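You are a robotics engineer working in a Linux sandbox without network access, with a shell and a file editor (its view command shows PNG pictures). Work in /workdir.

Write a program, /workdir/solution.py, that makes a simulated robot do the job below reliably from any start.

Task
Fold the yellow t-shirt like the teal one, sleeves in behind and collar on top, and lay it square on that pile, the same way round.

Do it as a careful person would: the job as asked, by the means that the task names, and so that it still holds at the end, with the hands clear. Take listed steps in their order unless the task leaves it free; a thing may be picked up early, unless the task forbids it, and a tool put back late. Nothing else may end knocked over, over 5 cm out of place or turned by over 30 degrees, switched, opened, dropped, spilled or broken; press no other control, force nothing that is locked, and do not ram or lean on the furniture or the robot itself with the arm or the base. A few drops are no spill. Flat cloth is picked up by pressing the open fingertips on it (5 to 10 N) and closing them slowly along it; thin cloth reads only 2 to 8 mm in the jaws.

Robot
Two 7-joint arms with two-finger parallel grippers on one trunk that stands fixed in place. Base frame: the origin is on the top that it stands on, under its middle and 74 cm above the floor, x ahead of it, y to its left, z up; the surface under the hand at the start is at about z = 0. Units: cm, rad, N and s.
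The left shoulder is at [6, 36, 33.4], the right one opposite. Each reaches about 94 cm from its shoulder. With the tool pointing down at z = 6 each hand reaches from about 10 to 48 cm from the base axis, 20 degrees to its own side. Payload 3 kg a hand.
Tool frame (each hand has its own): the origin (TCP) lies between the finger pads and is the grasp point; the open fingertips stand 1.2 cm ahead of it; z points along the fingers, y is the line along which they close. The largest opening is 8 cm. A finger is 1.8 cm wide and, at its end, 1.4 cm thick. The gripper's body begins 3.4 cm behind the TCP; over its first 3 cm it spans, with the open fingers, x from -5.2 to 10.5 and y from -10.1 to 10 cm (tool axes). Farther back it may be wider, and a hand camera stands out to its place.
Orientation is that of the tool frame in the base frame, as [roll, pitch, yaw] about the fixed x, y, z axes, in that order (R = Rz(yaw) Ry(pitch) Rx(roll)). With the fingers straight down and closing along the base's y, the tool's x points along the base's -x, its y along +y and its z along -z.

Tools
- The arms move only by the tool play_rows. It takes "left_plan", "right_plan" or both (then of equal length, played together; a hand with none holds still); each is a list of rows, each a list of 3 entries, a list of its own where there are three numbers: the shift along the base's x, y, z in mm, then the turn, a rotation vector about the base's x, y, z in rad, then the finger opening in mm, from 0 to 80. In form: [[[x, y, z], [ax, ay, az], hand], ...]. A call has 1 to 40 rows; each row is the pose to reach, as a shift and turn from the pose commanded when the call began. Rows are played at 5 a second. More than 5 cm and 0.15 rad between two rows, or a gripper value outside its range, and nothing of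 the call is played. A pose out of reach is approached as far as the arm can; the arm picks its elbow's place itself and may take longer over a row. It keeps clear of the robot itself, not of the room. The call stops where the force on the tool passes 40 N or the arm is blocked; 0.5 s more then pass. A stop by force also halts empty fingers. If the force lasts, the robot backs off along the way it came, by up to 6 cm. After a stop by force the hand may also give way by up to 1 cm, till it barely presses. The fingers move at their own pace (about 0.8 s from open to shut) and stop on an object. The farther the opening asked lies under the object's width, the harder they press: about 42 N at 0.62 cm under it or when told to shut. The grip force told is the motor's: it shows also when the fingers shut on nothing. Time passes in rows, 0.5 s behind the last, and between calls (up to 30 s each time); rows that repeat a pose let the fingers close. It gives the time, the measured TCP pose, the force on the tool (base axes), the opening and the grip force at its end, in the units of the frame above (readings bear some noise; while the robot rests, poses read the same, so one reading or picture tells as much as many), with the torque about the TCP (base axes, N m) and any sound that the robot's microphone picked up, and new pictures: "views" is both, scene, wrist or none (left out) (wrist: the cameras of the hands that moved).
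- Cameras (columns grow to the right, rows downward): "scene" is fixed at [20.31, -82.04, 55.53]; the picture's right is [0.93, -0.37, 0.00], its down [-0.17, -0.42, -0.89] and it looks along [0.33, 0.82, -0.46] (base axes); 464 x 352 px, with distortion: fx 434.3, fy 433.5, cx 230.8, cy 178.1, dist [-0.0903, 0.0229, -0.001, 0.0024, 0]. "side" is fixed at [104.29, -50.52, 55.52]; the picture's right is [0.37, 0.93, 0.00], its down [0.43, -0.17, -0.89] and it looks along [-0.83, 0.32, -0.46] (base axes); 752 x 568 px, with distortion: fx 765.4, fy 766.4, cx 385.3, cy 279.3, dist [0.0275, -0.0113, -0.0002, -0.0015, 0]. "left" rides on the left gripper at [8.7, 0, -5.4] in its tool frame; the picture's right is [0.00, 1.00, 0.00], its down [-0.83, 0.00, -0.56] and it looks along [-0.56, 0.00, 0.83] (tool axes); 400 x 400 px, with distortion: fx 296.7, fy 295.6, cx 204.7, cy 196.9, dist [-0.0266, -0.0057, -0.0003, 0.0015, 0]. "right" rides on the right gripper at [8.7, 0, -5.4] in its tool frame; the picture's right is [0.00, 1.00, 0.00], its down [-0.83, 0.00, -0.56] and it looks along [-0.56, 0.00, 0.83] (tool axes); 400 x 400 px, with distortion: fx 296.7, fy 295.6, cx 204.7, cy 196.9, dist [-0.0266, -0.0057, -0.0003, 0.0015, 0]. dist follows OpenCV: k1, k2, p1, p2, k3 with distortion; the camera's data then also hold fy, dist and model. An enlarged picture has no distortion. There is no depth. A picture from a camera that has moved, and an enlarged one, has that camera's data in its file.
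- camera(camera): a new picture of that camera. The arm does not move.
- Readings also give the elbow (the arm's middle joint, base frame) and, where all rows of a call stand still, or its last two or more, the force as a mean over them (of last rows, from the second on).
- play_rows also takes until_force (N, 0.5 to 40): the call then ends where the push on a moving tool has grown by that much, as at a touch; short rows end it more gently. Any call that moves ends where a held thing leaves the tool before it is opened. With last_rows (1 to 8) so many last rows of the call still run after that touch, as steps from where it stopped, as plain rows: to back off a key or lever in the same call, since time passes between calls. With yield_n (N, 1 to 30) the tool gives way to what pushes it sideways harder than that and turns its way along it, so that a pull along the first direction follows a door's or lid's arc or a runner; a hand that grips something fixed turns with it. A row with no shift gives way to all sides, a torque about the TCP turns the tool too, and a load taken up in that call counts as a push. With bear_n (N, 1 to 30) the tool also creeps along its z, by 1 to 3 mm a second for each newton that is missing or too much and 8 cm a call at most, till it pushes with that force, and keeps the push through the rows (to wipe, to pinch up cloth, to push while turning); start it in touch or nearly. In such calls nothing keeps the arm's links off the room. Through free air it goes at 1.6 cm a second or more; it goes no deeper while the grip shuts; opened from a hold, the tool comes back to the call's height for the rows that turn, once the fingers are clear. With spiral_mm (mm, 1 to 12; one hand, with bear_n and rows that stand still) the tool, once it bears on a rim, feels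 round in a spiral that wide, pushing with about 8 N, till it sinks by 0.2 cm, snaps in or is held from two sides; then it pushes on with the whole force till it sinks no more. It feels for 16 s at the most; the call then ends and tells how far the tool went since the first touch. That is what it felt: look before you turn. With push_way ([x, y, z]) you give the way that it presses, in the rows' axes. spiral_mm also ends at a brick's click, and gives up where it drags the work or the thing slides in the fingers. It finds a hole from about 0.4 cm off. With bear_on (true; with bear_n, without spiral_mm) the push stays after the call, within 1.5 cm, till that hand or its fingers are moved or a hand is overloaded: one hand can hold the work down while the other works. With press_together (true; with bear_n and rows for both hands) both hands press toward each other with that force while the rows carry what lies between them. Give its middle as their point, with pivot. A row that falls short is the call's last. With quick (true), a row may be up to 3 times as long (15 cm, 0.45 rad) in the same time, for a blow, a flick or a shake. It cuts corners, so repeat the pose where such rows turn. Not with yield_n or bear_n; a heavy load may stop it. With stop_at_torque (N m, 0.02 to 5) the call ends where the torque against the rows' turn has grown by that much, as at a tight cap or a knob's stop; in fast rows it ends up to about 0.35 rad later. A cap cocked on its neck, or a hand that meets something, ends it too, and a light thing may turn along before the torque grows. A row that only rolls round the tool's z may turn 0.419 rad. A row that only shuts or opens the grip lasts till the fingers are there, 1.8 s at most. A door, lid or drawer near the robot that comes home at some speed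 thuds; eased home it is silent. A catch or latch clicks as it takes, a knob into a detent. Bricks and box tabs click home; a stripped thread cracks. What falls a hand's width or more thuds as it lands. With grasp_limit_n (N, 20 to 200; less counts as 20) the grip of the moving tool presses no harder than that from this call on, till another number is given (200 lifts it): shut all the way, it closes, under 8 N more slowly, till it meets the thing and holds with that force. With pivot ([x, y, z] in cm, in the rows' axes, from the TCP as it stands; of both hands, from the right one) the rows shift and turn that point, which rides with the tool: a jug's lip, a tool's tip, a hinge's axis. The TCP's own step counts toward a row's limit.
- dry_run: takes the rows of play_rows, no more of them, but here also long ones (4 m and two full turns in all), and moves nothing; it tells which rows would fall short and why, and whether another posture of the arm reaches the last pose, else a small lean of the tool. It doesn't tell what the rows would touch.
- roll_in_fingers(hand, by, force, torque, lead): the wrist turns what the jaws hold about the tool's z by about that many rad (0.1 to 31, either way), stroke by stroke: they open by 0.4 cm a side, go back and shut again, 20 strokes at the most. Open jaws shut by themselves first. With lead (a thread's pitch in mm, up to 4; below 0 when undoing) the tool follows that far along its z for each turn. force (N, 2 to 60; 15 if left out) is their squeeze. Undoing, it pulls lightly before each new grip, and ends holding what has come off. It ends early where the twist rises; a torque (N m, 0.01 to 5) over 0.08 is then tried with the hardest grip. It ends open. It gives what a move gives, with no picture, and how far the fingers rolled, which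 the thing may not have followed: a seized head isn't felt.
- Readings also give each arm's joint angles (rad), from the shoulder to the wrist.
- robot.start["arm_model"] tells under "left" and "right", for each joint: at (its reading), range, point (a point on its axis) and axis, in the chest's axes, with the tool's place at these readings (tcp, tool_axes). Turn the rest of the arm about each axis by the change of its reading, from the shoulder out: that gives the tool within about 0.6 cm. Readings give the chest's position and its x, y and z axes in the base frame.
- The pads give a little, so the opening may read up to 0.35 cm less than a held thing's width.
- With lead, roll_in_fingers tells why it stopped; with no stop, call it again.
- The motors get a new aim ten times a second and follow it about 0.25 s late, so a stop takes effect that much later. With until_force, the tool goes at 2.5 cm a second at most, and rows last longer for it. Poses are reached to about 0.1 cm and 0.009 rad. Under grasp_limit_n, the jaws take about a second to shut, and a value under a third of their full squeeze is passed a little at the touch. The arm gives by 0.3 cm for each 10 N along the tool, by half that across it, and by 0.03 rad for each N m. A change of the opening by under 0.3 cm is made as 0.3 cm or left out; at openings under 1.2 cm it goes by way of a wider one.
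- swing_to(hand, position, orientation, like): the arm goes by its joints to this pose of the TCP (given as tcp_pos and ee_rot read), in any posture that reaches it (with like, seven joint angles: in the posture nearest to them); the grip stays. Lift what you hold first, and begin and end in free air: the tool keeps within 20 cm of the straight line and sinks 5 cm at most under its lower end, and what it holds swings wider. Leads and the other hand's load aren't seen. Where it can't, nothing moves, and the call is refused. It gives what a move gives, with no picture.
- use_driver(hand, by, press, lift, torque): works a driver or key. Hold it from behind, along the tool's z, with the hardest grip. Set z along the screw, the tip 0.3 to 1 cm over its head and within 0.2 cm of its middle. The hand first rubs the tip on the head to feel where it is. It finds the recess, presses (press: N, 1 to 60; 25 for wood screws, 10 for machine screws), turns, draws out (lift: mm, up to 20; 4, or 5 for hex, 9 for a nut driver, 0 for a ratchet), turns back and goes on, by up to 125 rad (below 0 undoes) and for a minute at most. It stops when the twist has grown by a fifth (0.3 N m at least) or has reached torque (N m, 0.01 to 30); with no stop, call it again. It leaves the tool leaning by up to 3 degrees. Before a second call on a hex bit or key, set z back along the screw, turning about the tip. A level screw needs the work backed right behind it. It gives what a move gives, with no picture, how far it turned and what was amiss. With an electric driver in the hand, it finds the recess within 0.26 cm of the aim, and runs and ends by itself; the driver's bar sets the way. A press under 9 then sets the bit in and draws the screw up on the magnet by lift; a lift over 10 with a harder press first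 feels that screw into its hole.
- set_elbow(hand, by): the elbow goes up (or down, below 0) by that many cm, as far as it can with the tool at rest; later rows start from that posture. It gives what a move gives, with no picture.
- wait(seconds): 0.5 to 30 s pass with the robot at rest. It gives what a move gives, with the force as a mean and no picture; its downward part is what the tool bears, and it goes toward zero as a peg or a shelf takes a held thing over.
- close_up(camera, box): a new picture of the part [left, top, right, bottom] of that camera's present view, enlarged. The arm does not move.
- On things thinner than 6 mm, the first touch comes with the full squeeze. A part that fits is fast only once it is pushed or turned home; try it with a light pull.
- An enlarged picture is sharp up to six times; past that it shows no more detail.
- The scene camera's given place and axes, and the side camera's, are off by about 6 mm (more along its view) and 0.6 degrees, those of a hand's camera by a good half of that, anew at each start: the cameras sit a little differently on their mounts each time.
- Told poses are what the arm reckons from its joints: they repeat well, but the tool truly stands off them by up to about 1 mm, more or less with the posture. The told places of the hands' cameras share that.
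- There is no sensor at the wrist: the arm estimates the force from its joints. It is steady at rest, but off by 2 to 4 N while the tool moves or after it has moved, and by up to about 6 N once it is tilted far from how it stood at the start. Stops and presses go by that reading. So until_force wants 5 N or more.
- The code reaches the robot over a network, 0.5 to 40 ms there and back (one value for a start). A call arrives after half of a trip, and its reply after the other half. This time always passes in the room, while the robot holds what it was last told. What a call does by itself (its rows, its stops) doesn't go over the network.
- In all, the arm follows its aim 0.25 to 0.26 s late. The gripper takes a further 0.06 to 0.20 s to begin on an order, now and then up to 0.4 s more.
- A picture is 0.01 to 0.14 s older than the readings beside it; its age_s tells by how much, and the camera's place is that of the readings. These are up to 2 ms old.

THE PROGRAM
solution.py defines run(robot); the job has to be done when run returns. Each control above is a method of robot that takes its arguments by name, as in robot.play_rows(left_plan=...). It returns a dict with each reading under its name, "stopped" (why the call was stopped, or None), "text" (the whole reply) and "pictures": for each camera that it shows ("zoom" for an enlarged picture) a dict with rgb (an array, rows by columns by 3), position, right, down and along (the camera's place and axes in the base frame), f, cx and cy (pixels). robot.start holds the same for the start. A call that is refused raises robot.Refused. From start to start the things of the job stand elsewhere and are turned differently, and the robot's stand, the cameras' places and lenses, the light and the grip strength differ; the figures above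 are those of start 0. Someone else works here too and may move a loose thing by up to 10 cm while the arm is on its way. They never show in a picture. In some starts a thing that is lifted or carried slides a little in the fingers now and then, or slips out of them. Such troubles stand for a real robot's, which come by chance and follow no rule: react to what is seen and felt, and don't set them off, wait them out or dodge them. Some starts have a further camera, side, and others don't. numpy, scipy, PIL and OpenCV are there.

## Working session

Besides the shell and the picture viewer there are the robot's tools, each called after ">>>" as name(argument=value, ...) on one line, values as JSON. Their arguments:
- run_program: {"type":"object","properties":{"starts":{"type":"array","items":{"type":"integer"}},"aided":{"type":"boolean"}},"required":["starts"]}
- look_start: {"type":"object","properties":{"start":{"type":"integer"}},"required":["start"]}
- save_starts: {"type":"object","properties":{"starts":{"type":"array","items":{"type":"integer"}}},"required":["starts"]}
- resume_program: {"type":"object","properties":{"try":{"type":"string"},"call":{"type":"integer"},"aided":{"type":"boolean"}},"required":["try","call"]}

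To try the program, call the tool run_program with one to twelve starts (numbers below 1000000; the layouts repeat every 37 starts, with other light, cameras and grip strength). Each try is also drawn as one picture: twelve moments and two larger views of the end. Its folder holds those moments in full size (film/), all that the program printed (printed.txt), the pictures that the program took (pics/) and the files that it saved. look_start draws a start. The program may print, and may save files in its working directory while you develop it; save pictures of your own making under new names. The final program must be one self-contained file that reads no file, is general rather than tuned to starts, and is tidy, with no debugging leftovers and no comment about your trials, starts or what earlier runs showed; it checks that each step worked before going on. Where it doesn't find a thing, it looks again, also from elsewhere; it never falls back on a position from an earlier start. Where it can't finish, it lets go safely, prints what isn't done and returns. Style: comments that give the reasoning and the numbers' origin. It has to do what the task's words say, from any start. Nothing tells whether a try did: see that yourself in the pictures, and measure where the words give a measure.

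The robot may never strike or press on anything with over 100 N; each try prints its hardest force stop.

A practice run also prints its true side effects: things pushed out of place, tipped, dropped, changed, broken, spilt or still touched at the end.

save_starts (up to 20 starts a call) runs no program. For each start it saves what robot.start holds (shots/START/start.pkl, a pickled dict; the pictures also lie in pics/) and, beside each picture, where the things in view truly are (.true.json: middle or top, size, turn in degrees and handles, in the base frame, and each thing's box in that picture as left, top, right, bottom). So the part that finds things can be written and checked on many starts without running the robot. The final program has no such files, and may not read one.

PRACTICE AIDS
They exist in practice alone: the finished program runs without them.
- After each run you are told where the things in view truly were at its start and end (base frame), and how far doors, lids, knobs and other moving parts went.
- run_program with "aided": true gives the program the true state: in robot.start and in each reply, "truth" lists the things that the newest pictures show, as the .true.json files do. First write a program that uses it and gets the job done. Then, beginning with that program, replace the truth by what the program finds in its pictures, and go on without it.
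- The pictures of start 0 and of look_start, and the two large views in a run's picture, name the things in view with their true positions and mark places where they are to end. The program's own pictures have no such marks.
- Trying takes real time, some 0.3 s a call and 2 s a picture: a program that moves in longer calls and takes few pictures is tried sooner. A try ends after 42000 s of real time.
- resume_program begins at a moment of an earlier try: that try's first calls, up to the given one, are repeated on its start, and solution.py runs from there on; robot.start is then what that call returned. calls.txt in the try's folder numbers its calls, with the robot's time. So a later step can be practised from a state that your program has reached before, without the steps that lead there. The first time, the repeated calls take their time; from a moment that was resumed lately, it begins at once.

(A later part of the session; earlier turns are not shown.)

```bash
cd /workdir && cat dev/d_shirt.py dev/e_see.py
```

```text
FOLD = 9.45
HALF_OUTLINE = np.array([(0, -1.3), (3, -1.1), (4.3, -0.7), (5.15, -0.15), (6.3, -1), (13.8, -4), (19.5, -7.2), (25.1, -11.4),
                         (19.9, -19.1), (16.3, -18), (16.3, -43), (0, -43)])
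SHOULDER = np.array([FOLD, -3.6])
CUFF = np.array([23.2, -11.7])
HEM_CORNER = np.array([15.0, -41.7])
HEM_FOLD = np.array([FOLD, -41.6])


class Frame:
    def __init__(self, origin, angle, sign=1):
        self.origin, self.angle, self.sign = np.asarray(origin, float), angle, sign
        self.axes = np.array([sign * unit(angle - np.pi / 2), unit(angle)])

    def __call__(self, points):
        points = np.array(points, float)
        points[..., :2] = self.origin + points[..., :2] @ self.axes
        return points

    def local(self, xy):
        return (xy - self.origin) @ self.axes.T


def patch(xs, ys):
    return np.array([(x, y) for x in xs for y in ys], float)


def mirrored(half):
    return np.vstack([half, half[::-1] * [-1, 1]])


def along_edges(polygon, step=0.5):
    walked = np.r_[0, np.cumsum(length(np.diff(polygon, axis=0)))]
    return np.stack([np.interp(np.linspace(0, walked[-1], int(walked[-1] / step) + 2), walked, c) for c in polygon.T], -1)


def facing(first, a, b):
    a, b = np.broadcast_arrays(np.asarray(a, float), np.asarray(b, float))
    way = bearing(b - a)
    return {first: np.c_[a, way], OTHER[first]: np.c_[b, way + np.pi]}


def swept(a, b):
    ends = along_edges(np.c_[np.broadcast_arrays(a[:, :2], b[:, :2])], 7)
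    return np.linspace(ends[:, :2], ends[:, 2:], 7).reshape(-1, 2)


def side_tracks(drag, points=(SHOULDER, HEM_FOLD)):
    tracks = []
    for x, y in points:
        flap = max(x - FOLD, 0)
        tracks.append(np.array([(x - 34 - drag, y, 40), (x - 15 - drag / 2, y, 18), (x - 5, y, 6.5), (x - 0.3 * flap, y, 2.9 + 0.3 * flap),
                                (x - flap, y, 2.8 + 0.62 * flap), (x - 2 * flap, y, 2.7)]))
    if all(x <= FOLD + 0.01 for x, _ in points):
        tracks = [np.delete(track, [3, 4], 0) for track in tracks]
    return tracks


def arc(start, end, z, end_z):
    start, end = np.asarray(start, float), np.asarray(end, float)
    radius = max(length(end - start) / 2, 2)
    return np.array([(*(start + t * (end - start)), z + t * (end_z - z) + up * radius)
                     for t, up in ((0, 0), (0.17, 0.55), (0.5, 0.85), (0.83, 0.52), (1, 0))])


def pile_hand(room):
    return min(HANDS, key=lambda h: length(room.pile.origin - BASE[h]))


def transfer_plans(room, packet, grip=-10.0, hang=20.7, drag=3, last_z=2.8):
    hand, plans = pile_hand(room), []
    lift = packet([(0, grip, 1.5), (0, grip + 3, 13), (0, grip + 10, 31)])
    lay = room.pile([(0, grip + y, PILE_TOP + z) for y, z in ((hang + drag + 3, hang + 5), (0.5 * (hang + drag), 0.5 * hang + 1.5), (4, 6), (0, last_z))])
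    for turn in wrap(room.pile.angle + np.pi - packet.angle) + 2 * np.pi * np.array([-1, 0, 1]):
        way = [np.append(lift[-1] + t * (lay[0] - lift[-1]), packet.angle + t * turn) for t in (0.33, 0.67)]
        track = np.vstack([np.c_[lift, [packet.angle] * 3], way, np.c_[lay, [packet.angle + turn] * 4]])
        for tilts, cost in (([0], 0), ([-0.2], 0.2), ([0.2], 0.2), ([-0.35], 0.35), ([-0.5], 0.5), ([0, -0.3, -0.5], 1.2)):
            if abs(turn) < 5.5:
                plans.append(Plan(room, {hand: track}, [hand], cost + 0.05 * abs(turn), (turn, tilts), (np.pi / 2, -np.pi / 2), 0, [(t, 0) for t in tilts]))
    return plans


class Lay:
    def __init__(self, a, b, bare, pinches, loose, later=(), either=(), cost=0.0, signs=(1, -1), drag=0):
        self.a, self.b = np.array(a, float), np.array(b, float)
        self.bare, self.pinches, self.loose, self.later, self.either = bare, np.array(pinches, float), loose, later, either
        self.cost, self.signs, self.drag = cost, signs, drag


def cone_lay():
    hand = (0, 37, 22)
    return Lay([(0, 4, 51), hand, hand], [(0, -12, 75), (0, -3, 1.5), (0, 6, 1.5)], patch((-3, 3), (-3, 7)), [(0, 2)], patch((-6, 6), (15, 30)), signs=(1,))


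def wide_lay(drag, short):
    rows = np.array([(0, short - 32 - drag, 37), (0, short - 15 - drag / 2, 18), (0, min(short - 4, -1), 6 + max(short - 3, 0)), (0, 0, 2.6)])
    a, b = rows + [23, 0, 0], rows - [23, 0, 0]
    shoulder = (4, short - 26, 1.5)
    top = np.array([(17, -21), (10, -27), (4, -28), (-13, -30), (-14, -21)]) + [0, short]
    return Lay(a, b, np.array([b[-1, :2], (-17, -6)]), [shoulder[:2], b[-1, :2]], np.vstack([top, patch((-8, 8), [-12])]), [([shoulder], b[-1:])],
               cost=0.06 * (14 - drag) + 0.07 * short)


def side_lay(drag):
    far = np.array([CUFF, HEM_CORNER, SHOULDER, HEM_FOLD]) * [-1, 1]
    flap = [arc(p, (-2 * FOLD - p[0], p[1]), 1.5, 3)[::2] for p in far[:2]]
    page = [[(*p, 1.5)] for p in far[2:]]
    half = [arc((x, -41.4), (x, -4.6), 1.5, 4)[::2] for x in (7.5, -7.5)]
    return Lay(*side_tracks(drag), patch((-FOLD, 0, FOLD), np.linspace(-43, 0, 9)), far, patch([-16.3], np.linspace(-43, -5, 6)),
               [flap, page], [half], 0.08 * (14 - drag), drag=drag)


LAYS = dict(cone=[cone_lay()], wide=[wide_lay(drag, short) for drag in (4, 9, 14) for short in (0, 8)], side=[side_lay(drag) for drag in (4, 9, 14)])


def find_sites(room, lays, count):
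    spots = patch(np.arange(8, 66, 2.0), np.arange(-44, 45, 2.0))
    spots = spots[room.free(spots) > 1]
    found = {h: [] for h in HANDS}
    for lay, angle in itertools.product(lays, np.radians(np.arange(0, 360, 10))):
        for sign in lay.signs:
            turned = Frame((0, 0), angle, sign)
            origins = spots - turned(lay.bare.mean(0))
            cost = lay.cost + worry(room.free(origins[:, None] + turned(lay.bare)).min(1) - 0.5)
            origins, cost = np.c_[origins, 0 * cost][cost < 5, None], cost[cost < 5]
            if not len(cost):
                continue
            at = lambda points: origins[..., :2] + turned(points)
            cost += (worry(room.footing(at(lay.pinches)) - 1.5).clip(max=3) + 0.6 * (room.off_pile(at(lay.pinches)) < 0)).sum(1)
            cost += 1.5 * (1 - np.clip(room.free(at(lay.loose)) / 4 + 0.5, 0, 1)).mean(1)
            cost += worry(room.off_robot(at(swept(lay.a, lay.b))).min(1) - 1)
            ends = at([lay.a[-1, :2], lay.b[-1, :2]])
            cost += worry(room.inside_edge(ends).min(1) / 2 + 2) + worry(room.off_pile(ends).min(1) - 3).clip(max=1.5)
            for hand in HANDS:
                if direction(turned(lay.a[-1] - lay.b[-1])[:2])[1] * SIDE[hand] < -0.45:
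                    continue
                reach = lambda h, a, b: (reach_cost(h, origins + turned(a)) + reach_cost(OTHER[h], origins + turned(b))).max(1) / 2
                total = cost + sum(reach(hand, a, b) for a, b in [(lay.a, lay.b), *lay.later])
                total += sum(np.minimum(reach('left', a, b), reach('right', a, b)) for a, b in lay.either)
                found[hand] += [(total[i], cost[i], Frame(origins[i, 0, :2], angle, sign), lay) for i in np.argsort(total)[:3:2]]
    sites = {}
    for hand in HANDS:
        rated = []
        for _, cost, frame, lay in sorted(found[hand], key=lambda f: f[0])[:count]:
            arms = lambda h, a, b, pinching=HANDS: Plan(room, facing(h, frame(a), frame(b)), pinching, twists=TWISTS[:5]).cost
            cost += sum(arms(hand, a, b) for a, b in lay.later) + sum(min(arms(h, a, b) for h in HANDS) for a, b in lay.either)
            if lay.either:
                cost += min(plan.cost for plan in transfer_plans(room, Frame(frame([0, -PILE_HALF[0]]), frame.angle)))
            rated.append(Site(cost + arms(hand, lay.a, lay.b, ()), cost, frame, lay))
        sites[hand] = sorted(rated, key=lambda site: site.total)
    return sites


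Site = collections.namedtuple('Site', 'total cost frame lay')


def is_red(rgb):
    h, s, v = hsv(rgb)
    return ((h < 16) | (h > 345)) & (s > 0.55) & (v > 0.1)


def is_shirt(rgb):
    h, s, v = hsv(rgb)
    return is_yellow(rgb) | ((h < 16) | (h > 345) | ((h > 85) & (h < 150))) & (s > 0.5) & (v > 0.1)


def unhidden(pic):
    v, u = np.indices(pic['rgb'].shape[:2])
    return ((v - pic['cy']) / pic['f'] < 0.24) | (abs(u - pic['cx']) / pic['f'] < 0.3)


def signed_distance(mask):
    return np.where(mask, ndimage.distance_transform_edt(mask) - 0.5, 0.5 - ndimage.distance_transform_edt(~mask))


class Shape:
    def __init__(self, pics, centre, z, test=is_shirt):
        self.grid = grid = Grid(centre, 45, 0.25)
        self.pics, self.z = pics, z(grid.xy) if callable(z) else np.full((grid.n, grid.n), z)
        depths = []
        for pic in pics:
            vote = grid.sample(pic, np.where(test(pic['rgb']), 1, -1) * unhidden(pic), self.z)
            seen = abs(vote) > 1e-3
            if (vote > 0).any():
                nearest = ndimage.distance_transform_edt(~seen, return_distances=False, return_indices=True)
                blob = ndimage.binary_fill_holes(ndimage.binary_opening(vote[tuple(nearest)] > 0, iterations=2))
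                depths.append(np.where(ndimage.binary_closing(seen), signed_distance(blob) * grid.step, np.nan))
        low, high = (how.reduce(depths + [np.full_like(self.z, np.nan)]) for how in (np.fmin, np.fmax))
        both = np.nan_to_num(low + np.minimum(high - low, 0.8) / 2, nan=-1)
        self.mask = ndimage.binary_fill_holes(largest(ndimage.gaussian_filter(both, 1) > 0))
        self.points = grid.xy[self.mask]
        self.area = len(self.points) * grid.step ** 2
        self.depth = signed_distance(self.mask) * grid.step
        self.red = grid.xy[self.mask & (sum(grid.sample(p, is_red(p['rgb']), self.z) for p in pics) > 0.5)]
        self.outline = np.zeros((0, 2))
        if self.area:
            ring = max(cv2.findContours(self.mask.astype(np.uint8), cv2.RETR_EXTERNAL, cv2.CHAIN_APPROX_NONE)[0], key=len)
            ring = ndimage.gaussian_filter1d(grid.origin + grid.step * ring[:, 0, ::-1], 1.0, axis=0, mode='wrap')
            self.outline = along_edges(ring if cv2.contourArea(ring.astype(np.float32), True) > 0 else ring[::-1], 0.25)

    def inside(self, xy):
        return self.grid.read(self.depth, np.asarray(xy, float))

    def raised(self, xy):
        return np.concatenate([xy, self.grid.read(self.z, xy)[..., None]], -1)

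    def extent(self, frame, axis, ats, way):
        local = frame.local(self.points)
        return np.array([way * (way * local[abs(local[:, 1 - axis] - at) < 0.4, axis]).max(initial=-99) for at in ats])

    def tip(self, near, way, reach, room, inset=1.15):
        points = self.grid.xy[(self.depth > inset) & (length(self.grid.xy - near) < reach)]
        points = points[room.footing(points) > 1]
        return points[np.argmax(points @ way)] if len(points) else None

    def still_at(self, pic, spot):
        near = Grid(spot, 7, 0.5)
        rows = np.indices(pic['rgb'].shape[:2])[0]
        vote = near.sample(pic, np.where(is_shirt(pic['rgb']), 1, -1) * ((rows - pic['cy']) / pic['f'] < 0.22), self.raised(near.xy)[..., 2])
        depth = self.inside(near.xy)
        gone, come = (((sign * depth > 1.5) & (sign * vote < -0.5)).mean() for sign in (1, -1))
        LOG('   still', gone, come)
        return gone < 0.1 and come < 0.25

    def lobes(self):
        core = self.depth > min(4.5, 0.8 * self.depth.max())
        beyond, nearest = ndimage.distance_transform_edt(~core, return_indices=True)
        beyond = beyond * self.grid.step * (self.depth > 1.1)
        found = []
        for _ in range(6):
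            index = np.unravel_index(beyond.argmax(), beyond.shape)
            spot = self.grid.xy[index]
            found.append((beyond[index], spot, bearing(self.grid.xy[tuple(nearest[:, index[0], index[1]])] - spot)))
            beyond[length(self.grid.xy - spot) < 6] = 0
        return found

    def corners(self):
        ring, found = self.outline, []
        arm = np.arange(6, 45)
        for i in range(len(ring)):
            lines = []
            for part in (ring[(i + arm) % len(ring)], ring[(i - arm) % len(ring)]):
                middle = part.mean(0)
                spread, axes = np.linalg.eigh(np.cov((part - middle).T))
                lines.append((middle, axes[:, 1] * np.sign(axes[:, 1] @ (middle - ring[i])), np.sqrt(abs(spread[0]))))
            (p, u, rough_u), (q, v, rough_v) = lines
            angle = np.arccos(np.clip(u @ v, -1, 1))
            if not 0.95 < angle < 2.0 or self.inside(ring[i] + 3 * (u + v)) < 1:
                continue
            apex = p + u * np.linalg.solve(np.c_[u, -v], q - p)[0]
            found.append(Corner(rough_u + rough_v + 0.3 * length(apex - ring[i]) + 0.6 * abs(angle - 1.5), apex, (u, v)))
        best = []
        for corner in sorted(found, key=lambda c: c.flaw):
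            if all(length(corner.apex - other.apex) > 6 for other in best):
                best.append(corner)
        return best


Corner = collections.namedtuple('Corner', 'flaw apex edges')
PILE_OUTLINE = along_edges(mirrored(np.array([(0, 10.3), (3, 10.5), (5, 11.1), (6.6, 9.9), (8.7, 9.1), (9.2, 8), (9, -2), (8.7, -9), (7.7, -10.7), (0, -11.4)])))
OUTLINE = along_edges(mirrored(HALF_OUTLINE), 0.6)
FLAT_SIDE = OUTLINE[OUTLINE[:, 0] > -6.5]
TOP_EDGE = FLAT_SIDE[(FLAT_SIDE[:, 1] > -8) | (FLAT_SIDE[:, 0] > 19)]
COLLAR = OUTLINE[(abs(OUTLINE[:, 0]) < 8.3) & (OUTLINE[:, 1] > -5)]
NECKLINE = along_edges(np.array([(-2, -6.8), (0, -7.2), (2, -6.8), (3.7, -5.7), (5, -4)]), 0.3)


def misfit(misses):
    return float(np.sqrt(np.mean(np.minimum(np.square(misses), 1.44))))


def fit(shape, points, frame):
    def misses(p):
        depth = shape.inside(Frame(p[:2], p[2] / 20, frame.sign)(points))
        return depth - np.clip(np.median(depth), -0.7, 0.7)
    found = optimize.least_squares(misses, [*frame.origin, 20 * frame.angle], loss='cauchy', f_scale=0.6, max_nfev=40)
    return misfit(found.fun), Frame(found.x[:2], found.x[2] / 20, frame.sign)


def find_folded(shape):
    middle, _, degrees = cv2.minAreaRect(shape.outline.astype(np.float32))
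    return sorted((fit(shape, PILE_OUTLINE, Frame(middle, np.radians(degrees + 90 * k))) for k in range(4)), key=lambda f: f[0])


def find_pile(pics, near):
    shape = Shape(pics, near, PILE_TOP - 0.4, is_teal)
    return find_folded(shape)[0] if shape.area > 300 else (np.inf, None)


def find_tops(shape):
    ring, found = shape.outline, []
    cuff, collar = HALF_OUTLINE[7], HALF_OUTLINE[3]
    for sign in (1, -1):
        other = np.roll(ring, -93 * sign, 0)
        angles = np.pi / 2 + bearing(other - ring) - bearing((collar - cuff) * [sign, 1])
        frames = [Frame(p - Frame((0, 0), a, sign)((cuff + collar) / 2), a, sign) for p, a in zip((ring + other)[::2] / 2, angles[::2])]
        rough = np.minimum(abs(shape.inside([f(TOP_EDGE) for f in frames])), 2.5).mean(1)
        minima = np.flatnonzero(rough == ndimage.minimum_filter1d(rough, 11, mode='wrap'))
        for i in minima[np.argsort(rough[minima])[:3]]:
            flaw, frame = fit(shape, TOP_EDGE, frames[i])
            collar_flaw, own = fit(shape, COLLAR, frame)
            if flaw < 0.37:
                found.append((flaw, frame))
            elif flaw < 0.56 and collar_flaw < 0.23 and length(own.origin - frame.origin) < 2:
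                found.append((flaw, own))
    return sorted(found, key=lambda f: f[0])


def neckline_contrast(shape, frame):
    normal = direction(np.gradient(NECKLINE, axis=0)) @ [[0, 1], [-1, 0]]
    shifts = patch(np.arange(-1.2, 1.3, 0.2), np.arange(-1, 1.1, 0.2))[:, None]
    best = 0
    for pic in shape.pics:
        light = np.log(cv2.GaussianBlur(pic['rgb'].astype(np.float32).sum(-1), (0, 0), 0.6) + 1)
        outer, seam, inner = (cv2.remap(light, *project(pic, shape.raised(frame(NECKLINE + shifts + d * normal))), cv2.INTER_LINEAR) for d in (-0.55, 0, 0.55))
        dark = ndimage.uniform_filter1d(np.minimum(outer, inner) - seam, 5, axis=1)
        best = max(best, np.percentile(dark, 30, axis=1).max())
    return best
```

```bash
cd /workdir && cat dev/f_moves.py dev/x7.py dev/air.py
```

```text
class Setback(Exception):
    pass


class NoWay(Setback):
    pass


def at_speed(stops, speed):
    return [dict(stop, speed=speed) for stop in stops]


def spaced(stop, more):
    return {h: shifted(stop[h], more / 2 * direction((stop[h] - stop[OTHER[h]])[:2])) for h in HANDS}


def carried(hand, a0, b0, a, b):
    t = np.array([0.08, 0.35, 0.7, 1])
    d0, d1 = (SIDE[hand] * (p - q)[:2] for p, q in ((a0, b0), (a[0], b[0])))
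    turn0, turn1 = (np.pi / 2 + wrap(bearing(d) - np.pi / 2) for d in (d0, d1))
    half = SIDE[hand] * min(length(a0 - b0), length(d1)) / 2 * unit(turn0 + t * (turn1 - turn0))
    middle = (np.outer(1 - t, a0 + b0) + np.outer(t, a[0] + b[0]))[:, :2] / 2
    z = np.maximum(a[0, 2] * np.array([0.42, 0.8, 1, 1]), max(a0[2], b0[2]))
    return np.vstack([a0, np.c_[middle + half, z], a]), np.vstack([b0, np.c_[middle - half, z], b])


class Worker:
    def __init__(self, robot):
        self.arms = Arms(robot)
        self.holding = set()
        self.room = None
        self.empty_pinches = 0

    def move(self, *stops, **options):
        if not self.arms.move(*stops, **options):
            raise Setback(self.arms.reading['stopped'] or 'an arm fell short')
        if any(self.arms.width(h) < 0.08 for h in self.holding):
            raise Setback('the cloth slipped out of the fingers')

    def swing(self, goal):
        todo = list(goal)
        for _ in range(2):
            todo = [h for h in todo if not self.arms.swing(h, goal[h])]
        if todo and len(goal) == 2:
            first, second = todo[0], OTHER[todo[0]]
            if any(self.arms.swing(second, p) for p in PARKED[second]):
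                todo = [h for h in (first, second) if not self.arms.swing(h, goal[h])]
        return todo

    def look(self, target):
        for ahead, apart in ((15, 27), (22, 32), (12, 38)):
            if not self.swing({h: camera_pose(np.array([0.5 * target[0] + ahead, 0.6 * target[1] + apart * SIDE[h], 56]), target) for h in HANDS}):
                break
        return [self.arms.picture(h) for h in HANDS]

    def watch(self, hand, target, height):
        offsets = np.vstack([[0, 0], *(r * unit(np.arange(6) * np.pi / 3) for r in (11, 22))])
        eyes = np.array([(*(target + offset), height) for offset in offsets for _ in range(5)])
        poses = np.array([camera_pose(eye, target, middle_yaw(hand, target) + 0.9 * (k % 5 - 2)) for k, eye in enumerate(eyes)])
        spheres, cost = self.room.arm_cost(hand, poses)
        theirs = links(OTHER[hand], self.arms.now(OTHER[hand]))[0]
        seen = np.c_[target + np.vstack([[0, 0], 13 * unit(np.arange(6) * np.pi / 3)]), np.zeros(7)]
        sight = np.linspace(eyes[:, None], seen, 8).transpose(1, 0, 2, 3).reshape(len(eyes), -1, 1, 3)
        cost += worry(gaps(spheres, theirs) - 2) + 0.5 * worry((length(sight - theirs) - RADII).min((1, 2)) / 2)
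        cost += 0.015 * length(eyes[:, :2] - target) + 0.03 * abs(poses[:, 3] - self.arms.now(hand)[3])
        if not any(self.arms.swing(hand, p) for p in poses[np.argsort(cost)[:8]]):
            raise NoWay('no way to a place to look from')
        return [self.arms.picture(hand)]

    def first_clash(self, stops):
        steps, ends = self.arms.steps(stops)
        poses = {h: np.array([step.get(h, self.arms.now(h)) for step in steps]) for h in HANDS}
        meet = gaps(*(links(h, poses[h])[0] for h in HANDS), first=11) < 0
        for hands, bad in [(HANDS, meet)] + [([h], self.room.headroom(poses[h]) < 0) for h in steps[0]]:
            if bad[2:].any():
                LOG('   clash', hands, 'stop', int(np.searchsorted(ends, 2 + bad[2:].argmax())))
                return hands, int(np.searchsorted(ends, 2 + bad[2:].argmax()))
        return None

    def approach(self, plans, opening):
        swings = 0
        for _ in range(70):
            plan = min(plans, key=lambda p: p.cost)
            first = plan.stops[0]
            apart = spaced(first, 2 * max(0, 27 - length((first['left'] - first['right'])[:2])) ** 0.75)
            ready = {h: backed(apart[h], 17) if h in plan.pinching else first[h] for h in HANDS if h not in self.holding}
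            miss = None
            if any(length((self.arms.now(h) - p)[:3]) > 12 or abs((self.arms.now(h) - p)[3]) > 1.1 for h, p in ready.items()):
                swings += 1
                if swings > 6:
                    break
                refused = self.swing(ready)
                miss = refused and (refused, 0)
            stops = [{h: stop[h] for h in plan.moving} for stop in plan.stops]
            hover = {h: backed(p, 9, opening) if h in plan.pinching else p for h, p in stops[0].items()}
            miss = miss or self.first_clash([hover, *stops]) or self.arms.first_miss([hover, *stops])
            if not miss:
                LOG('plan cost', plan.cost, 'extra', plan.extra, 'tries', _, 'swings', swings)
                return plan, hover, stops
            for hand, other_plan in itertools.product(miss[0], plans):
                other_plan.shun(hand, [plan.stops[max(miss[1] - back, 0)][hand] for back in (1, 2)])
        raise NoWay('the arms have no way for the next step')

    def take(self, shape, plans, opening=30, thickness=0.0):
        plan, hover, stops = self.approach(plans, opening)
        if plan.pinching:
            self.move(hover, views='wrist')
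            if not all(shape.still_at(self.arms.reading['pictures'][h], stops[0][h][:2]) for h in plan.pinching):
                raise Setback('the shirt has been moved')
            low = {h: shifted(changed(p, grip=opening), [0, 0, 0.25 + thickness + 0.5 * length(p[4:6])]) for h, p in stops[0].items() if h in plan.pinching}
            shut = {h: changed(p, grip=0) for h, p in low.items()}
            self.move({h: backed(p, 2.5) for h, p in low.items()}, dict(low, speed=6))
            self.arms.move(low, low, shut, shut, bear_n=7, push_way=[0, 0, -1])
            self.holding |= set(plan.pinching)
            self.empty_pinches = self.empty_pinches + 1 if any(self.arms.width(h) < 0.1 for h in low) else 0
            if self.empty_pinches:
                raise Setback('a pinch caught nothing')
        return stops[1:], plan.note

    def release(self, hands, opening=32):
        self.holding -= set(hands)
        if hands:
            opened = {h: changed(self.arms.now(h), grip=opening) for h in hands}
            self.arms.move(opened, {h: backed(p, 4) for h, p in opened.items()}, {h: backed(p, 12, 80) for h, p in opened.items()})

    def carry_and_lay(self, stops, feel=0.0):
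        if feel:
            self.move(*stops[:4])
            self.arms.move(dict(spaced(stops[4], feel), speed=2.5), until_force=6)
            lacking = length((stops[4]['left'] - stops[4]['right'])[:2]) + feel - length((self.arms.now('left') - self.arms.now('right'))[:2])
            LOG('stretch lacking', lacking)
            stops = [spaced(stop, -max(lacking, 0)) for stop in stops]
            LOG.shot(self.arms, 'HANG', 'scene')
        else:
            self.move(*stops[:3], stops[4])
            LOG.shot(self.arms, 'HANG', 'scene')
        self.move(*at_speed(stops[5:7], 22), *at_speed(stops[7:], 11))
        let_go = [self.arms.now(h)[:2] for h in HANDS]
        self.release(HANDS)
        return let_go


def run(robot):
    global HEM_X, STRETCH, TRANSFER, TIME
    k = STARTS.index(START) if START in STARTS else START
    HEM_X = (FOLD, FOLD, 15.0)[k % 3]
    STRETCH = (0.6, 1.2)[k // 3 % 2]
    TRANSFER = ((40, 1.3, 3, 2.8), (40, 1.3, 7, 2.8), (34, 1.0, 3, 2.4), (46, 1.5, 5, 3.2))[k % 4]
    TIME = (290, 370)
    LOG('variant', HEM_X, STRETCH, TRANSFER)
    try:
        Job(robot).run()
    except Exception:
        import traceback
        LOG('FAILED', traceback.format_exc()[-900:])


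STARTS = [0, 3, 4, 9, 11, 21, 30, 12, 15, 1, 5, 8]


# ---- practice only: a virtual shirt, to test the arms' motions without waking the cloth ----
import sys
def _stack():
    fr=sys._getframe(1); names={}
    while fr: names.setdefault(fr.f_code.co_name,fr.f_locals); fr=fr.f_back
    return names
class Virtual:
    poly=None; red=None; n=0; job=None
def _pic(arms,h):
    p=arms.now(h); M=attitude(p).as_matrix(); room=Virtual.job.room
    c=dict(position=p[:3]+M@[8.7,0,-5.4],right=M@[0,1,0],down=M@[-.829,0,-.56],along=M@[-.56,0,.829],f=296.7,cx=200,cy=200)
    v,u=np.indices((400,400)); d=c['along']+((u-c['cx'])/c['f'])[...,None]*c['right']+((v-c['cy'])/c['f'])[...,None]*c['down']
    im=np.zeros((400,400,3),np.uint8); im[:]=(90,120,95)
    def fill(poly,z,col,where=None):
        Q=(c['position']+d*((z-c['position'][2])/np.minimum(d[...,2:],-1e-3)))[...,:2]
        m=np.zeros((1000,1000),np.uint8); cv2.fillPoly(m,[np.int32(np.round((np.array(poly)+90)*5*8))],1,shift=3)
        q=((Q+90)*5).astype(np.float32); hit=cv2.remap(m,q[...,0],q[...,1],cv2.INTER_NEAREST)>0
        if where: hit&=where(Q)
        im[hit]=col
    fill(room.pile(PILE_OUTLINE),3.8,(40,120,125))
    for poly,col in ((Virtual.poly,(190,160,50)),(Virtual.red,(200,40,30))):
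        if poly is not None:
            fill(poly,0.6,col,lambda Q:room.off_pile(Q)>-0.5); fill(poly,4.7,col,lambda Q:room.off_pile(Q)<1)
    return dict(c,rgb=im)
_picture,_release,_width,_survey=Arms.picture,Worker.release,Arms.width,Job.survey
def picture(self,camera):
    if Virtual.poly is None: return _picture(self,camera)
    LOG.last={}; names=_stack()
    if 'shake_out' in names and 'watch' in names:
        Virtual.poly,Virtual.red=names['shake_out']['frame']([(-5,0),(5,2),(4,30),(-4,30)]),None
    return _pic(self,camera)
def release(self,hands,opening=32):
    _release(self,hands,opening); names=_stack(); H=HALF_OUTLINE; V=Virtual
    if 'recover' in names or V.poly is None: return
    red=[(-2,-12),(2,-12),(2,-16),(-2,-16)]; V.red=None
    if 'shake_out' in names:
        site=names['shake_out']['site']; f=site.frame; V.n+=1; short=site.lay.a[0,1]+32+(14-0)*0
        short=site.lay.pinches[0,1]+26
        if START%3==0 and V.n==1: V.poly=f([(-16,-30+short),(16,-30+short),(16,-14),(23,1),(-23,1),(-16,-14)])
        else:
            pts=np.r_[H[6:0:-1],H[:10]*[-1,1]]-[4,-27]; pts=np.c_[pts@[0.785,0.62],short-pts@[-0.62,0.785]]
            V.poly=f(np.r_[[(24.5,1),(24.5,-3)],pts[1:],[(-24.5,-1),(-24.5,1)]]); V.up=START%2==0
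            if V.up: V.red=f([(3,-10),(7,-10),(7,-6),(3,-6)])
    elif 'lay_on_side' in names:
        F=self.berth; V.poly=F(np.r_[H*[-1,1],[(9.45,-43),(9.45,-2.2)],H[4::-1]]); V.up=V.up!=names['lay_on_side']['flap_on_top']
        if V.up: V.red=F(red)
    elif 'fold_far_side' in names:
        V.poly=names['fold_far_side']['frame'](mirrored(np.r_[H[:5],[(9.45,-2.2),(9.45,-43)]]))
    elif 'fold_in_half' in names:
        f=names['fold_in_half']['frame']; V.poly=Frame(f([0,-11.3]),f.angle)(PILE_OUTLINE)
    elif 'transfer' in names: V.poly=self.room.pile(PILE_OUTLINE)
def survey(self):
    if Virtual.poly is not None: return Shape(self.look(self.centre),self.centre,0.5)
    shape=_survey(self); Virtual.job=self
    if hasattr(self.arms.robot,'mock'): Virtual.poly=shape.outline; return shape
    c=shape.points.mean(0); h=min(HANDS,key=lambda h:length(c-BASE[h])); room=self.room
    self.swing({OTHER[h]:PARKED[OTHER[h]][0]}); yaw=middle_yaw(h,c)
    self.arms.swing(h,pose(c,20,yaw)); self.arms.move({h:pose(c,6,yaw,grip=80)},{h:pose(c,2.5,yaw,grip=80),'speed':8},{h:pose(c,2.5,yaw)})
    k=np.argmin(room.edges-c@room.ways.T+100*((room.ways@(c-BASE[h]))<0)+100*(room.ways@(room.pile.origin-c)>15)); out=c+room.ways[k]*(room.edges[k]-c@room.ways[k]+20)
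    self.arms.move({h:pose(c,30,yaw)},{h:pose(out,30,yaw)},{h:pose(out,30,yaw,grip=80)}); self.arms.reading=self.arms.robot.wait(seconds=1)
    LOG('DROPPED'); Virtual.poly=shape.outline
    return shape
Arms.picture,Worker.release,Job.survey=picture,release,survey
Arms.width=lambda self,h:max(_width(self,h),0.3)
Shape.still_at=lambda *a:True
Log.shot=lambda *a:None
```

```bash
cd /workdir && cat dev/g_job.py
```

```text
class Job(Worker):
    def __init__(self, robot):
        super().__init__(robot)
        self.stage, self.centre, self.heading, self.berth = 'open', None, 0.0, None
        self.known_sites, self.let_go = {}, []
        self.shakes = self.side_lays = 0

    def sites(self, kind, hand):
        if kind not in self.known_sites:
            self.known_sites[kind] = find_sites(self.room, LAYS[kind], dict(cone=10, wide=18, side=40)[kind])
            LOG('sites', kind, {h: [round(float(s.total), 1) for s in v[:3]] for h, v in self.known_sites[kind].items()})
        return self.known_sites[kind][hand]

    def survey(self):
        self.swing({h: camera_pose(np.array([33, 24 * SIDE[h], 72]), [40, 24 * SIDE[h]]) for h in HANDS})
        pics = [self.arms.picture(h) for h in HANDS]
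        LOG.truth(LOG.last, 'SURVEY')
        pile = min((find_pile([pic], (35, 28 * SIDE[h])) for h, pic in zip(HANDS, pics)), key=lambda f: f[0])[1]
        self.room = Room(*find_table(pics), pile)
        LOG('room', self.room.edges, pile.origin, round(np.degrees(pile.angle)))
        shape = max((Shape(pics, (35, y), self.cloth_height) for y in (-20, 25)), key=lambda s: s.area)
        self.centre = shape.points.mean(0)
        return shape

    def cloth_height(self, xy):
        return self.room.height(xy) + dict(strip=1.0, packet=1.5, placed=1.2).get(self.stage, 0.5)

    def see_shirt(self):
        for _ in range(2):
            shape = Shape(self.look(self.centre), self.centre, self.cloth_height)
            LOG.truth(LOG.last, 'LOOK ' + self.stage)
            if shape.area < 100:
                return self.survey()
            before, self.centre = self.centre, shape.points.mean(0)
            if length(self.centre - before) < 15:
                break
        LOG('area', round(shape.area), 'red', len(shape.red))
        return shape

    def inset(self, usual):
        return usual + 0.5 * min(self.empty_pinches, 3)

    def carry_plan(self, hand, grips, tracks, cost, note, **options):
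        a, b = carried(hand, *grips, *map(self.room.over_pile, tracks))
        cost += 0.3 * worry(self.room.off_robot(swept(a[1:5], b[1:5])).min()) + 0.003 * length(a[4] - a[1])
        return Plan(self.room, facing(hand, a, b), [h for h in HANDS if h not in self.holding], cost, note, **options)

    def shake_out(self, shape, spot, heading, by_hem=False):
        plans = []
        for holder in self.holding or HANDS:
            sleeve_hand = OTHER[holder] if by_hem else holder
            later = sum(min([site.total for site in self.sites(kind, sleeve_hand)] + [20]) for kind in ('wide', 'side'))
            for site in self.sites('cone', holder)[:6]:
                high, low = site.frame(site.lay.a[:2])
                middle = [middle_yaw(holder, xy) for xy in (spot, high)]
                h0, h1 = middle + wrap(np.array([heading, site.frame.angle + np.pi]) - middle)
                track = [(*spot, h0), (*(spot + 0.15 * (high - spot))[:2], max(24, spot[2]), h0), (*(spot + high)[:2] / 2, 50, (h0 + h1) / 2),
                         (*high[:2], 55, h1), (*low, h1)]
                plans.append(Plan(self.room, {holder: track}, {holder} - self.holding, site.cost + 0.5 * later, (site.frame, sleeve_hand),
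                                  (0,) if self.holding else TWISTS[:5] + (np.pi,)))
        stops, (frame, sleeve_hand) = self.take(shape, plans, 28, 0.1)
        self.stage, self.centre, self.let_go = 'open', frame([0, 15]), []
        self.shakes, self.side_lays = self.shakes + 1, 0
        self.move(*stops)

        holder, = self.holding
        held = self.arms.now(holder)[:3]
        shape = Shape(self.watch(OTHER[holder], frame([0, 6]), 40), frame([0, 6]), self.cloth_height)
        LOG.truth(LOG.last, 'WATCH cone')
        points = shape.grid.xy[shape.depth > self.inset(1.0)]
        points = points[(length(points - frame([0, 4])) < 20) & (self.room.footing(points) > 1)]
        if not len(points):
            raise Setback('the trailing tip is out of reach')
        grips = {holder: held, OTHER[holder]: self.room.spot(points[length(points - held[:2]).argmax()])}
        plans = [self.carry_plan(sleeve_hand, (grips[sleeve_hand], grips[OTHER[sleeve_hand]]), map(site.frame, (site.lay.a, site.lay.b)), site.cost, site)
                 for site in self.sites('wide', sleeve_hand)]
        stops, site = self.take(shape, plans)
        LOG('WIDE', site.frame.origin, round(np.degrees(site.frame.angle)), 'sleeve hand', sleeve_hand, 'laycost', site.lay.cost)
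        self.centre = site.frame([0, -15])
        self.let_go = self.carry_and_lay(stops, feel=2.0)

    def side_grips(self, shape, top, corners):
        folded = shape.inside(top([13, -6.5])) < 0
        x = FOLD - 1.3 * folded
        shoulder = top([x, np.clip(shape.extent(top, 1, [x], 1)[0], -4, -1) - self.inset(1.4)])
        expected = top([FOLD if folded else 16.3, -43])
        clean = [c for c in corners if c.flaw < 0.8 and length(c.apex - expected) < 6 and not folded]
        if clean:
            across, along = sorted(clean[0].edges, key=lambda edge: edge @ top.axes[0])
            hem_x = HEM_X
            hem = clean[0].apex + (16.3 - hem_x) * across + self.inset(1.4) * along
            span = length(hem - shoulder) + STRETCH
        else:
            near = [tip for tip in self.let_go if length(tip - expected) < 15] + [expected]
            hem = shape.tip(near[0], top.axes[0] - top.axes[1], 7, self.room, self.inset(1.15))
            hem_x, span = FOLD if folded else HEM_CORNER[0], 38.3
        if hem is None or min(self.room.footing(shoulder), self.room.footing(hem)) < 0.7:
            return None
        points = [SHOULDER, (hem_x, SHOULDER[1] - np.sqrt(span ** 2 - (hem_x - FOLD) ** 2))]
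        LOG('  side', top.sign, 'clean', bool(clean), 'folded', folded, 'chord', length(hem - shoulder), 'seen', top.local(shoulder), top.local(hem))
        return (self.room.spot(shoulder), self.room.spot(hem)), points, 0 if clean else 2 if folded else 1

    def lay_on_side(self, shape, tops, corners):
        options = []
        for flaw, top in tops:
            found = self.side_grips(shape, top, corners)
            if not found:
                continue
            grips, points, rough = found
            face_up = self.face_up(shape, top)
            for hand in HANDS:
                if direction(grips[0] - grips[1])[1] * SIDE[hand] < -0.75:
                    continue
                for site in self.sites('side', hand):
                    flips = site.frame.sign != top.sign
                    further = 1 if face_up != flips else 2 if not flips or rough == 2 else 0.7 * rough
                    cost = site.cost + 0.8 * further + 1.2 * rough + 2 * flaw
                    options.append((cost - site.cost + site.total, hand, grips, points, cost, (site, rough, flips and rough < 2)))
        plans = [self.carry_plan(hand, grips, map(note[0].frame, side_tracks(note[0].lay.drag, points)), cost, note, twist_cost=0.4)
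                 for _, hand, grips, points, cost, note in sorted(options, key=lambda o: o[0])[:36]]
        if not plans:
            raise NoWay('no shoulder and hem to take')
        stops, (site, rough, flap_on_top) = self.take(shape, plans)
        self.berth, self.centre, self.stage = site.frame, site.frame([-3, -20]), 'side' if flap_on_top else 'open'
        self.side_lays += 1
        LOG('SIDE berth', site.frame([0, -21.5]), round(np.degrees(site.frame.angle)), site.frame.sign, 'drag', site.lay.drag, 'rough', rough, 'flap on top', flap_on_top)
        self.let_go = self.carry_and_lay(stops, feel=0.8 if rough else 0)

    def face_up(self, shape, top):
        contrast = neckline_contrast(shape, top)
        LOG('  face', contrast, len(shape.red))
        return contrast > 0.025 or len(shape.red) > 25

    def open_out(self, shape):
        tops = find_tops(shape)
        corners = [c for c in shape.corners() if all(length(c.apex - top(CUFF)) > 11 for _, top in tops)]
        LOG('tops', [(round(f, 2), t.sign) for f, t in tops], 'corners', [(round(float(c.flaw), 2), c.apex.round(1).tolist()) for c in corners[:4]])
        if tops and self.side_lays < 6:
            try:
                return self.lay_on_side(shape, tops, corners)
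            except NoWay as why:
                LOG('NoWay', why)
        lobes = shape.lobes()
        if not self.shakes:
            lobes = sorted((lobe for lobe in lobes[1:] if lobe[0] > 0.8 * lobes[1][0]), key=lambda lobe: length(lobe[1] - lobes[0][1])) + lobes
        grips = [(c.apex + self.inset(1.3) * sum(c.edges), bearing(sum(c.edges)), True) for c in corners if c.flaw < 0.8 and shape.area > 550]
        grips += [(top(CUFF), bearing(top([0, -25]) - top(CUFF)), False) for flaw, top in tops if flaw < 0.37]
        grips += [(spot + self.inset(0) * unit(heading), heading, False) for _, spot, heading in lobes]
        for spot, heading, by_hem in [grip for grip in grips if self.room.footing(grip[0]) > 1.2][:4]:
            try:
                LOG('CONE', spot, 'by hem', by_hem)
                return self.shake_out(shape, self.room.spot(spot), heading, by_hem)
            except NoWay:
                if self.holding:
                    raise
        raise Setback('no part of the shirt is in reach')

    def both_ways(self, a, b):
        return [Plan(self.room, facing(hand, a, b), twist_cost=0.3) for hand in HANDS]

    def fold_far_side(self, shape):
        far = [top for flaw, top in find_tops(shape) if top.sign != self.berth.sign and flaw < 0.45]
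        if not far or self.face_up(shape, far[0]):
            return False
        flaw, frame = fit(shape, FLAT_SIDE, far[0])
        near = -shape.extent(frame, 0, np.arange(-39, -5, 3), -1)
        bottom = shape.extent(frame, 1, np.arange(-6, 14, 3), -1)
        cuff = shape.tip(far[0](CUFF), frame.axes[0] + 0.15 * frame.axes[1], 3.5, self.room, self.inset(1.15))
        hem = shape.tip(frame(HEM_CORNER), frame.axes[0] - frame.axes[1], 6, self.room, self.inset(1.15))
        worst = max(flaw / 0.45, abs(near - FOLD).max() / 1.5, abs(bottom + 43).max() / 2)
        LOG('half-laid flaw', flaw, 'worst', worst, 'near', near.round(1), 'bottom', bottom.round(1), 'far', shape.extent(frame, 0, np.arange(-39, -20, 3), 1).round(1))
        if cuff is None or hem is None or worst > 1 + 0.25 * max(self.side_lays - 1, 0):
            return False
        tracks = []
        for spot, edge, end_z in ((cuff, near[-4:].mean(), 3.5), (hem, near[:4].mean(), 3.0)):
            (x, y), z = frame.local(spot), self.room.spot(spot)[2]
            fold = FOLD + 0.4 + 0.7 * (FOLD - edge)
            tracks.append(frame(arc((x, y), (2 * fold - x - 0.5 * (z - 1.5), y), z, end_z)))
        stops, _ = self.take(shape, self.both_ways(*tracks), 28)
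        self.stage, self.centre, self.heading = 'strip', frame([0, -21]), frame.angle
        self.move(*at_speed(stops, 14))
        self.release(HANDS)
        return True

    def box(self, shape):
        middle, _, degrees = cv2.minAreaRect(shape.outline.astype(np.float32))
        return Frame(middle, min(np.radians(degrees + 90 * np.arange(4)), key=lambda a: abs(wrap(a - self.heading))))

    def fold_in_half(self, shape):
        frame = self.box(shape)
        ys = np.arange(-17, 16, 3.0)
        slope, shift = np.polyfit(ys, (shape.extent(frame, 0, ys, 1) + shape.extent(frame, 0, ys, -1)) / 2, 1)
        frame = Frame(frame([shift, 0]), frame.angle - np.arctan(slope))
        frame = Frame(frame([0, shape.extent(frame, 1, [0], 1)[0] + 1.3]), frame.angle)
        flaw, collar = fit(shape, COLLAR, frame)
        ys = np.arange(-39, -5, 3)
        edges = np.array([way * shape.extent(frame, 0, ys, way) for way in (1, -1)])
        xs = np.array([1, -1]) * (edges[:, 0].mean() - self.inset(1.6)) + (edges[0, 0] - edges[1, 0]) / 2
        bottom = shape.extent(frame, 1, xs, -1)
        LOG('strip collar', flaw, frame.local(collar.origin), wrap(collar.angle - frame.angle), 'edges', edges.round(1), 'bottom', bottom)
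        if flaw > 0.4 or abs(frame.local(collar.origin)[0]) > 2 or abs(edges - FOLD).max() > 2.5 or abs(bottom + 43).max() > 4:
            return False
        tracks = []
        for x, y in zip(xs, bottom + self.inset(1.6)):
            tracks.append(frame(arc((x, y), (x, min(-2 * 22.9 - y, -2.5 - self.inset(1.6))), 1.5, 4.2)))
        stops, _ = self.take(shape, self.both_ways(*tracks), 34, 0.3)
        self.stage, self.centre, self.heading = 'packet', frame([0, -11]), frame.angle
        self.move(*at_speed(stops, 16))
        self.release(HANDS)
        return True

    def transfer(self, shape):
        flaw, frame = fit(shape, PILE_OUTLINE, self.box(shape))
        local = frame.local(shape.outline)
        size = np.ptp(local, axis=0)
        LOG('packet flaw', flaw, 'size', size, 'min', local.min(0), 'widths',
            (shape.extent(frame, 0, range(-9, 9, 3), 1) - shape.extent(frame, 0, range(-9, 9, 3), -1)).round(1))
        if abs(size - 2 * PILE_HALF[::-1]).max() > 4.5:
            return False
        hand = pile_hand(self.room)
        self.swing({OTHER[hand]: PARKED[OTHER[hand]][0]})
        flaw, pile = find_pile(self.watch(hand, self.room.pile.origin, 46), self.room.pile.origin)
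        LOG.truth(LOG.last, 'WATCH pile')
        LOG('pile', flaw, pile and (pile.origin.round(1), round(np.degrees(pile.angle), 1)))
        pile = self.room.pile = pile if flaw < 0.5 else self.room.pile
        opening, inset, drag, last_z = TRANSFER
        grip = shape.extent(frame, 1, [0], -1)[0] + self.inset(inset)
        hang = local[:, 1].max() - grip
        stops, note = self.take(shape, transfer_plans(self.room, frame, grip, hang, drag, last_z), opening, 1.0)
        LOG('TRANSFER', note, TRANSFER)
        self.stage, self.centre = 'placed', pile.origin
        self.move(*at_speed(stops[:2], 16), *at_speed(stops[2:5], 20))
        LOG.shot(self.arms, 'HANG', 'scene', hand)
        self.move(*at_speed(stops[5:6], 15), *at_speed(stops[6:], 11))
        LOG.shot(self.arms, 'DOWN', hand)
        self.release([hand], opening)
        shape = Shape(self.watch(hand, pile.origin, 46), pile.origin, PILE_TOP + 1.2)
        LOG.truth(LOG.last, 'WATCH END')
        local = pile.local(shape.outline)
        LOG('placed', local.min(0), local.max(0), 'fit', [(round(f, 2), pile.local(t.origin).round(1).tolist(), round(float(wrap(t.angle - pile.angle)), 2)) for f, t in find_folded(shape)[:2]])
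        return True

    def recover(self):
        self.holding = {h for h in self.holding if self.arms.width(h) > 0.08}
        high = [h for h in self.holding if self.arms.now(h)[2] > 12]
        keeper = max(high, key=lambda h: self.room.free(self.arms.now(h)[:2]), default=None)
        self.release([h for h in HANDS if h != keeper and self.arms.grip[h] < 50])
        if keeper:
            now = self.arms.now(keeper)
            self.shake_out(None, now[:3], now[3])

    def run(self):
        shape = self.survey()
        steps = dict(side=self.fold_far_side, strip=self.fold_in_half, packet=self.transfer)
        setbacks = 0
        while self.arms.reading['time_s'] < TIME[self.stage != 'open'] and setbacks < 8:
            try:
                if shape is None:
                    self.recover()
                elif self.stage == 'open' or not steps[self.stage](shape):
                    self.stage = 'open'
                    self.open_out(shape)
                if self.stage == 'placed':
                    return
                shape = self.see_shirt()
            except Setback as why:
                LOG('SETBACK', why)
                setbacks, shape = setbacks + 1, None
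        self.release(list(self.holding))
```

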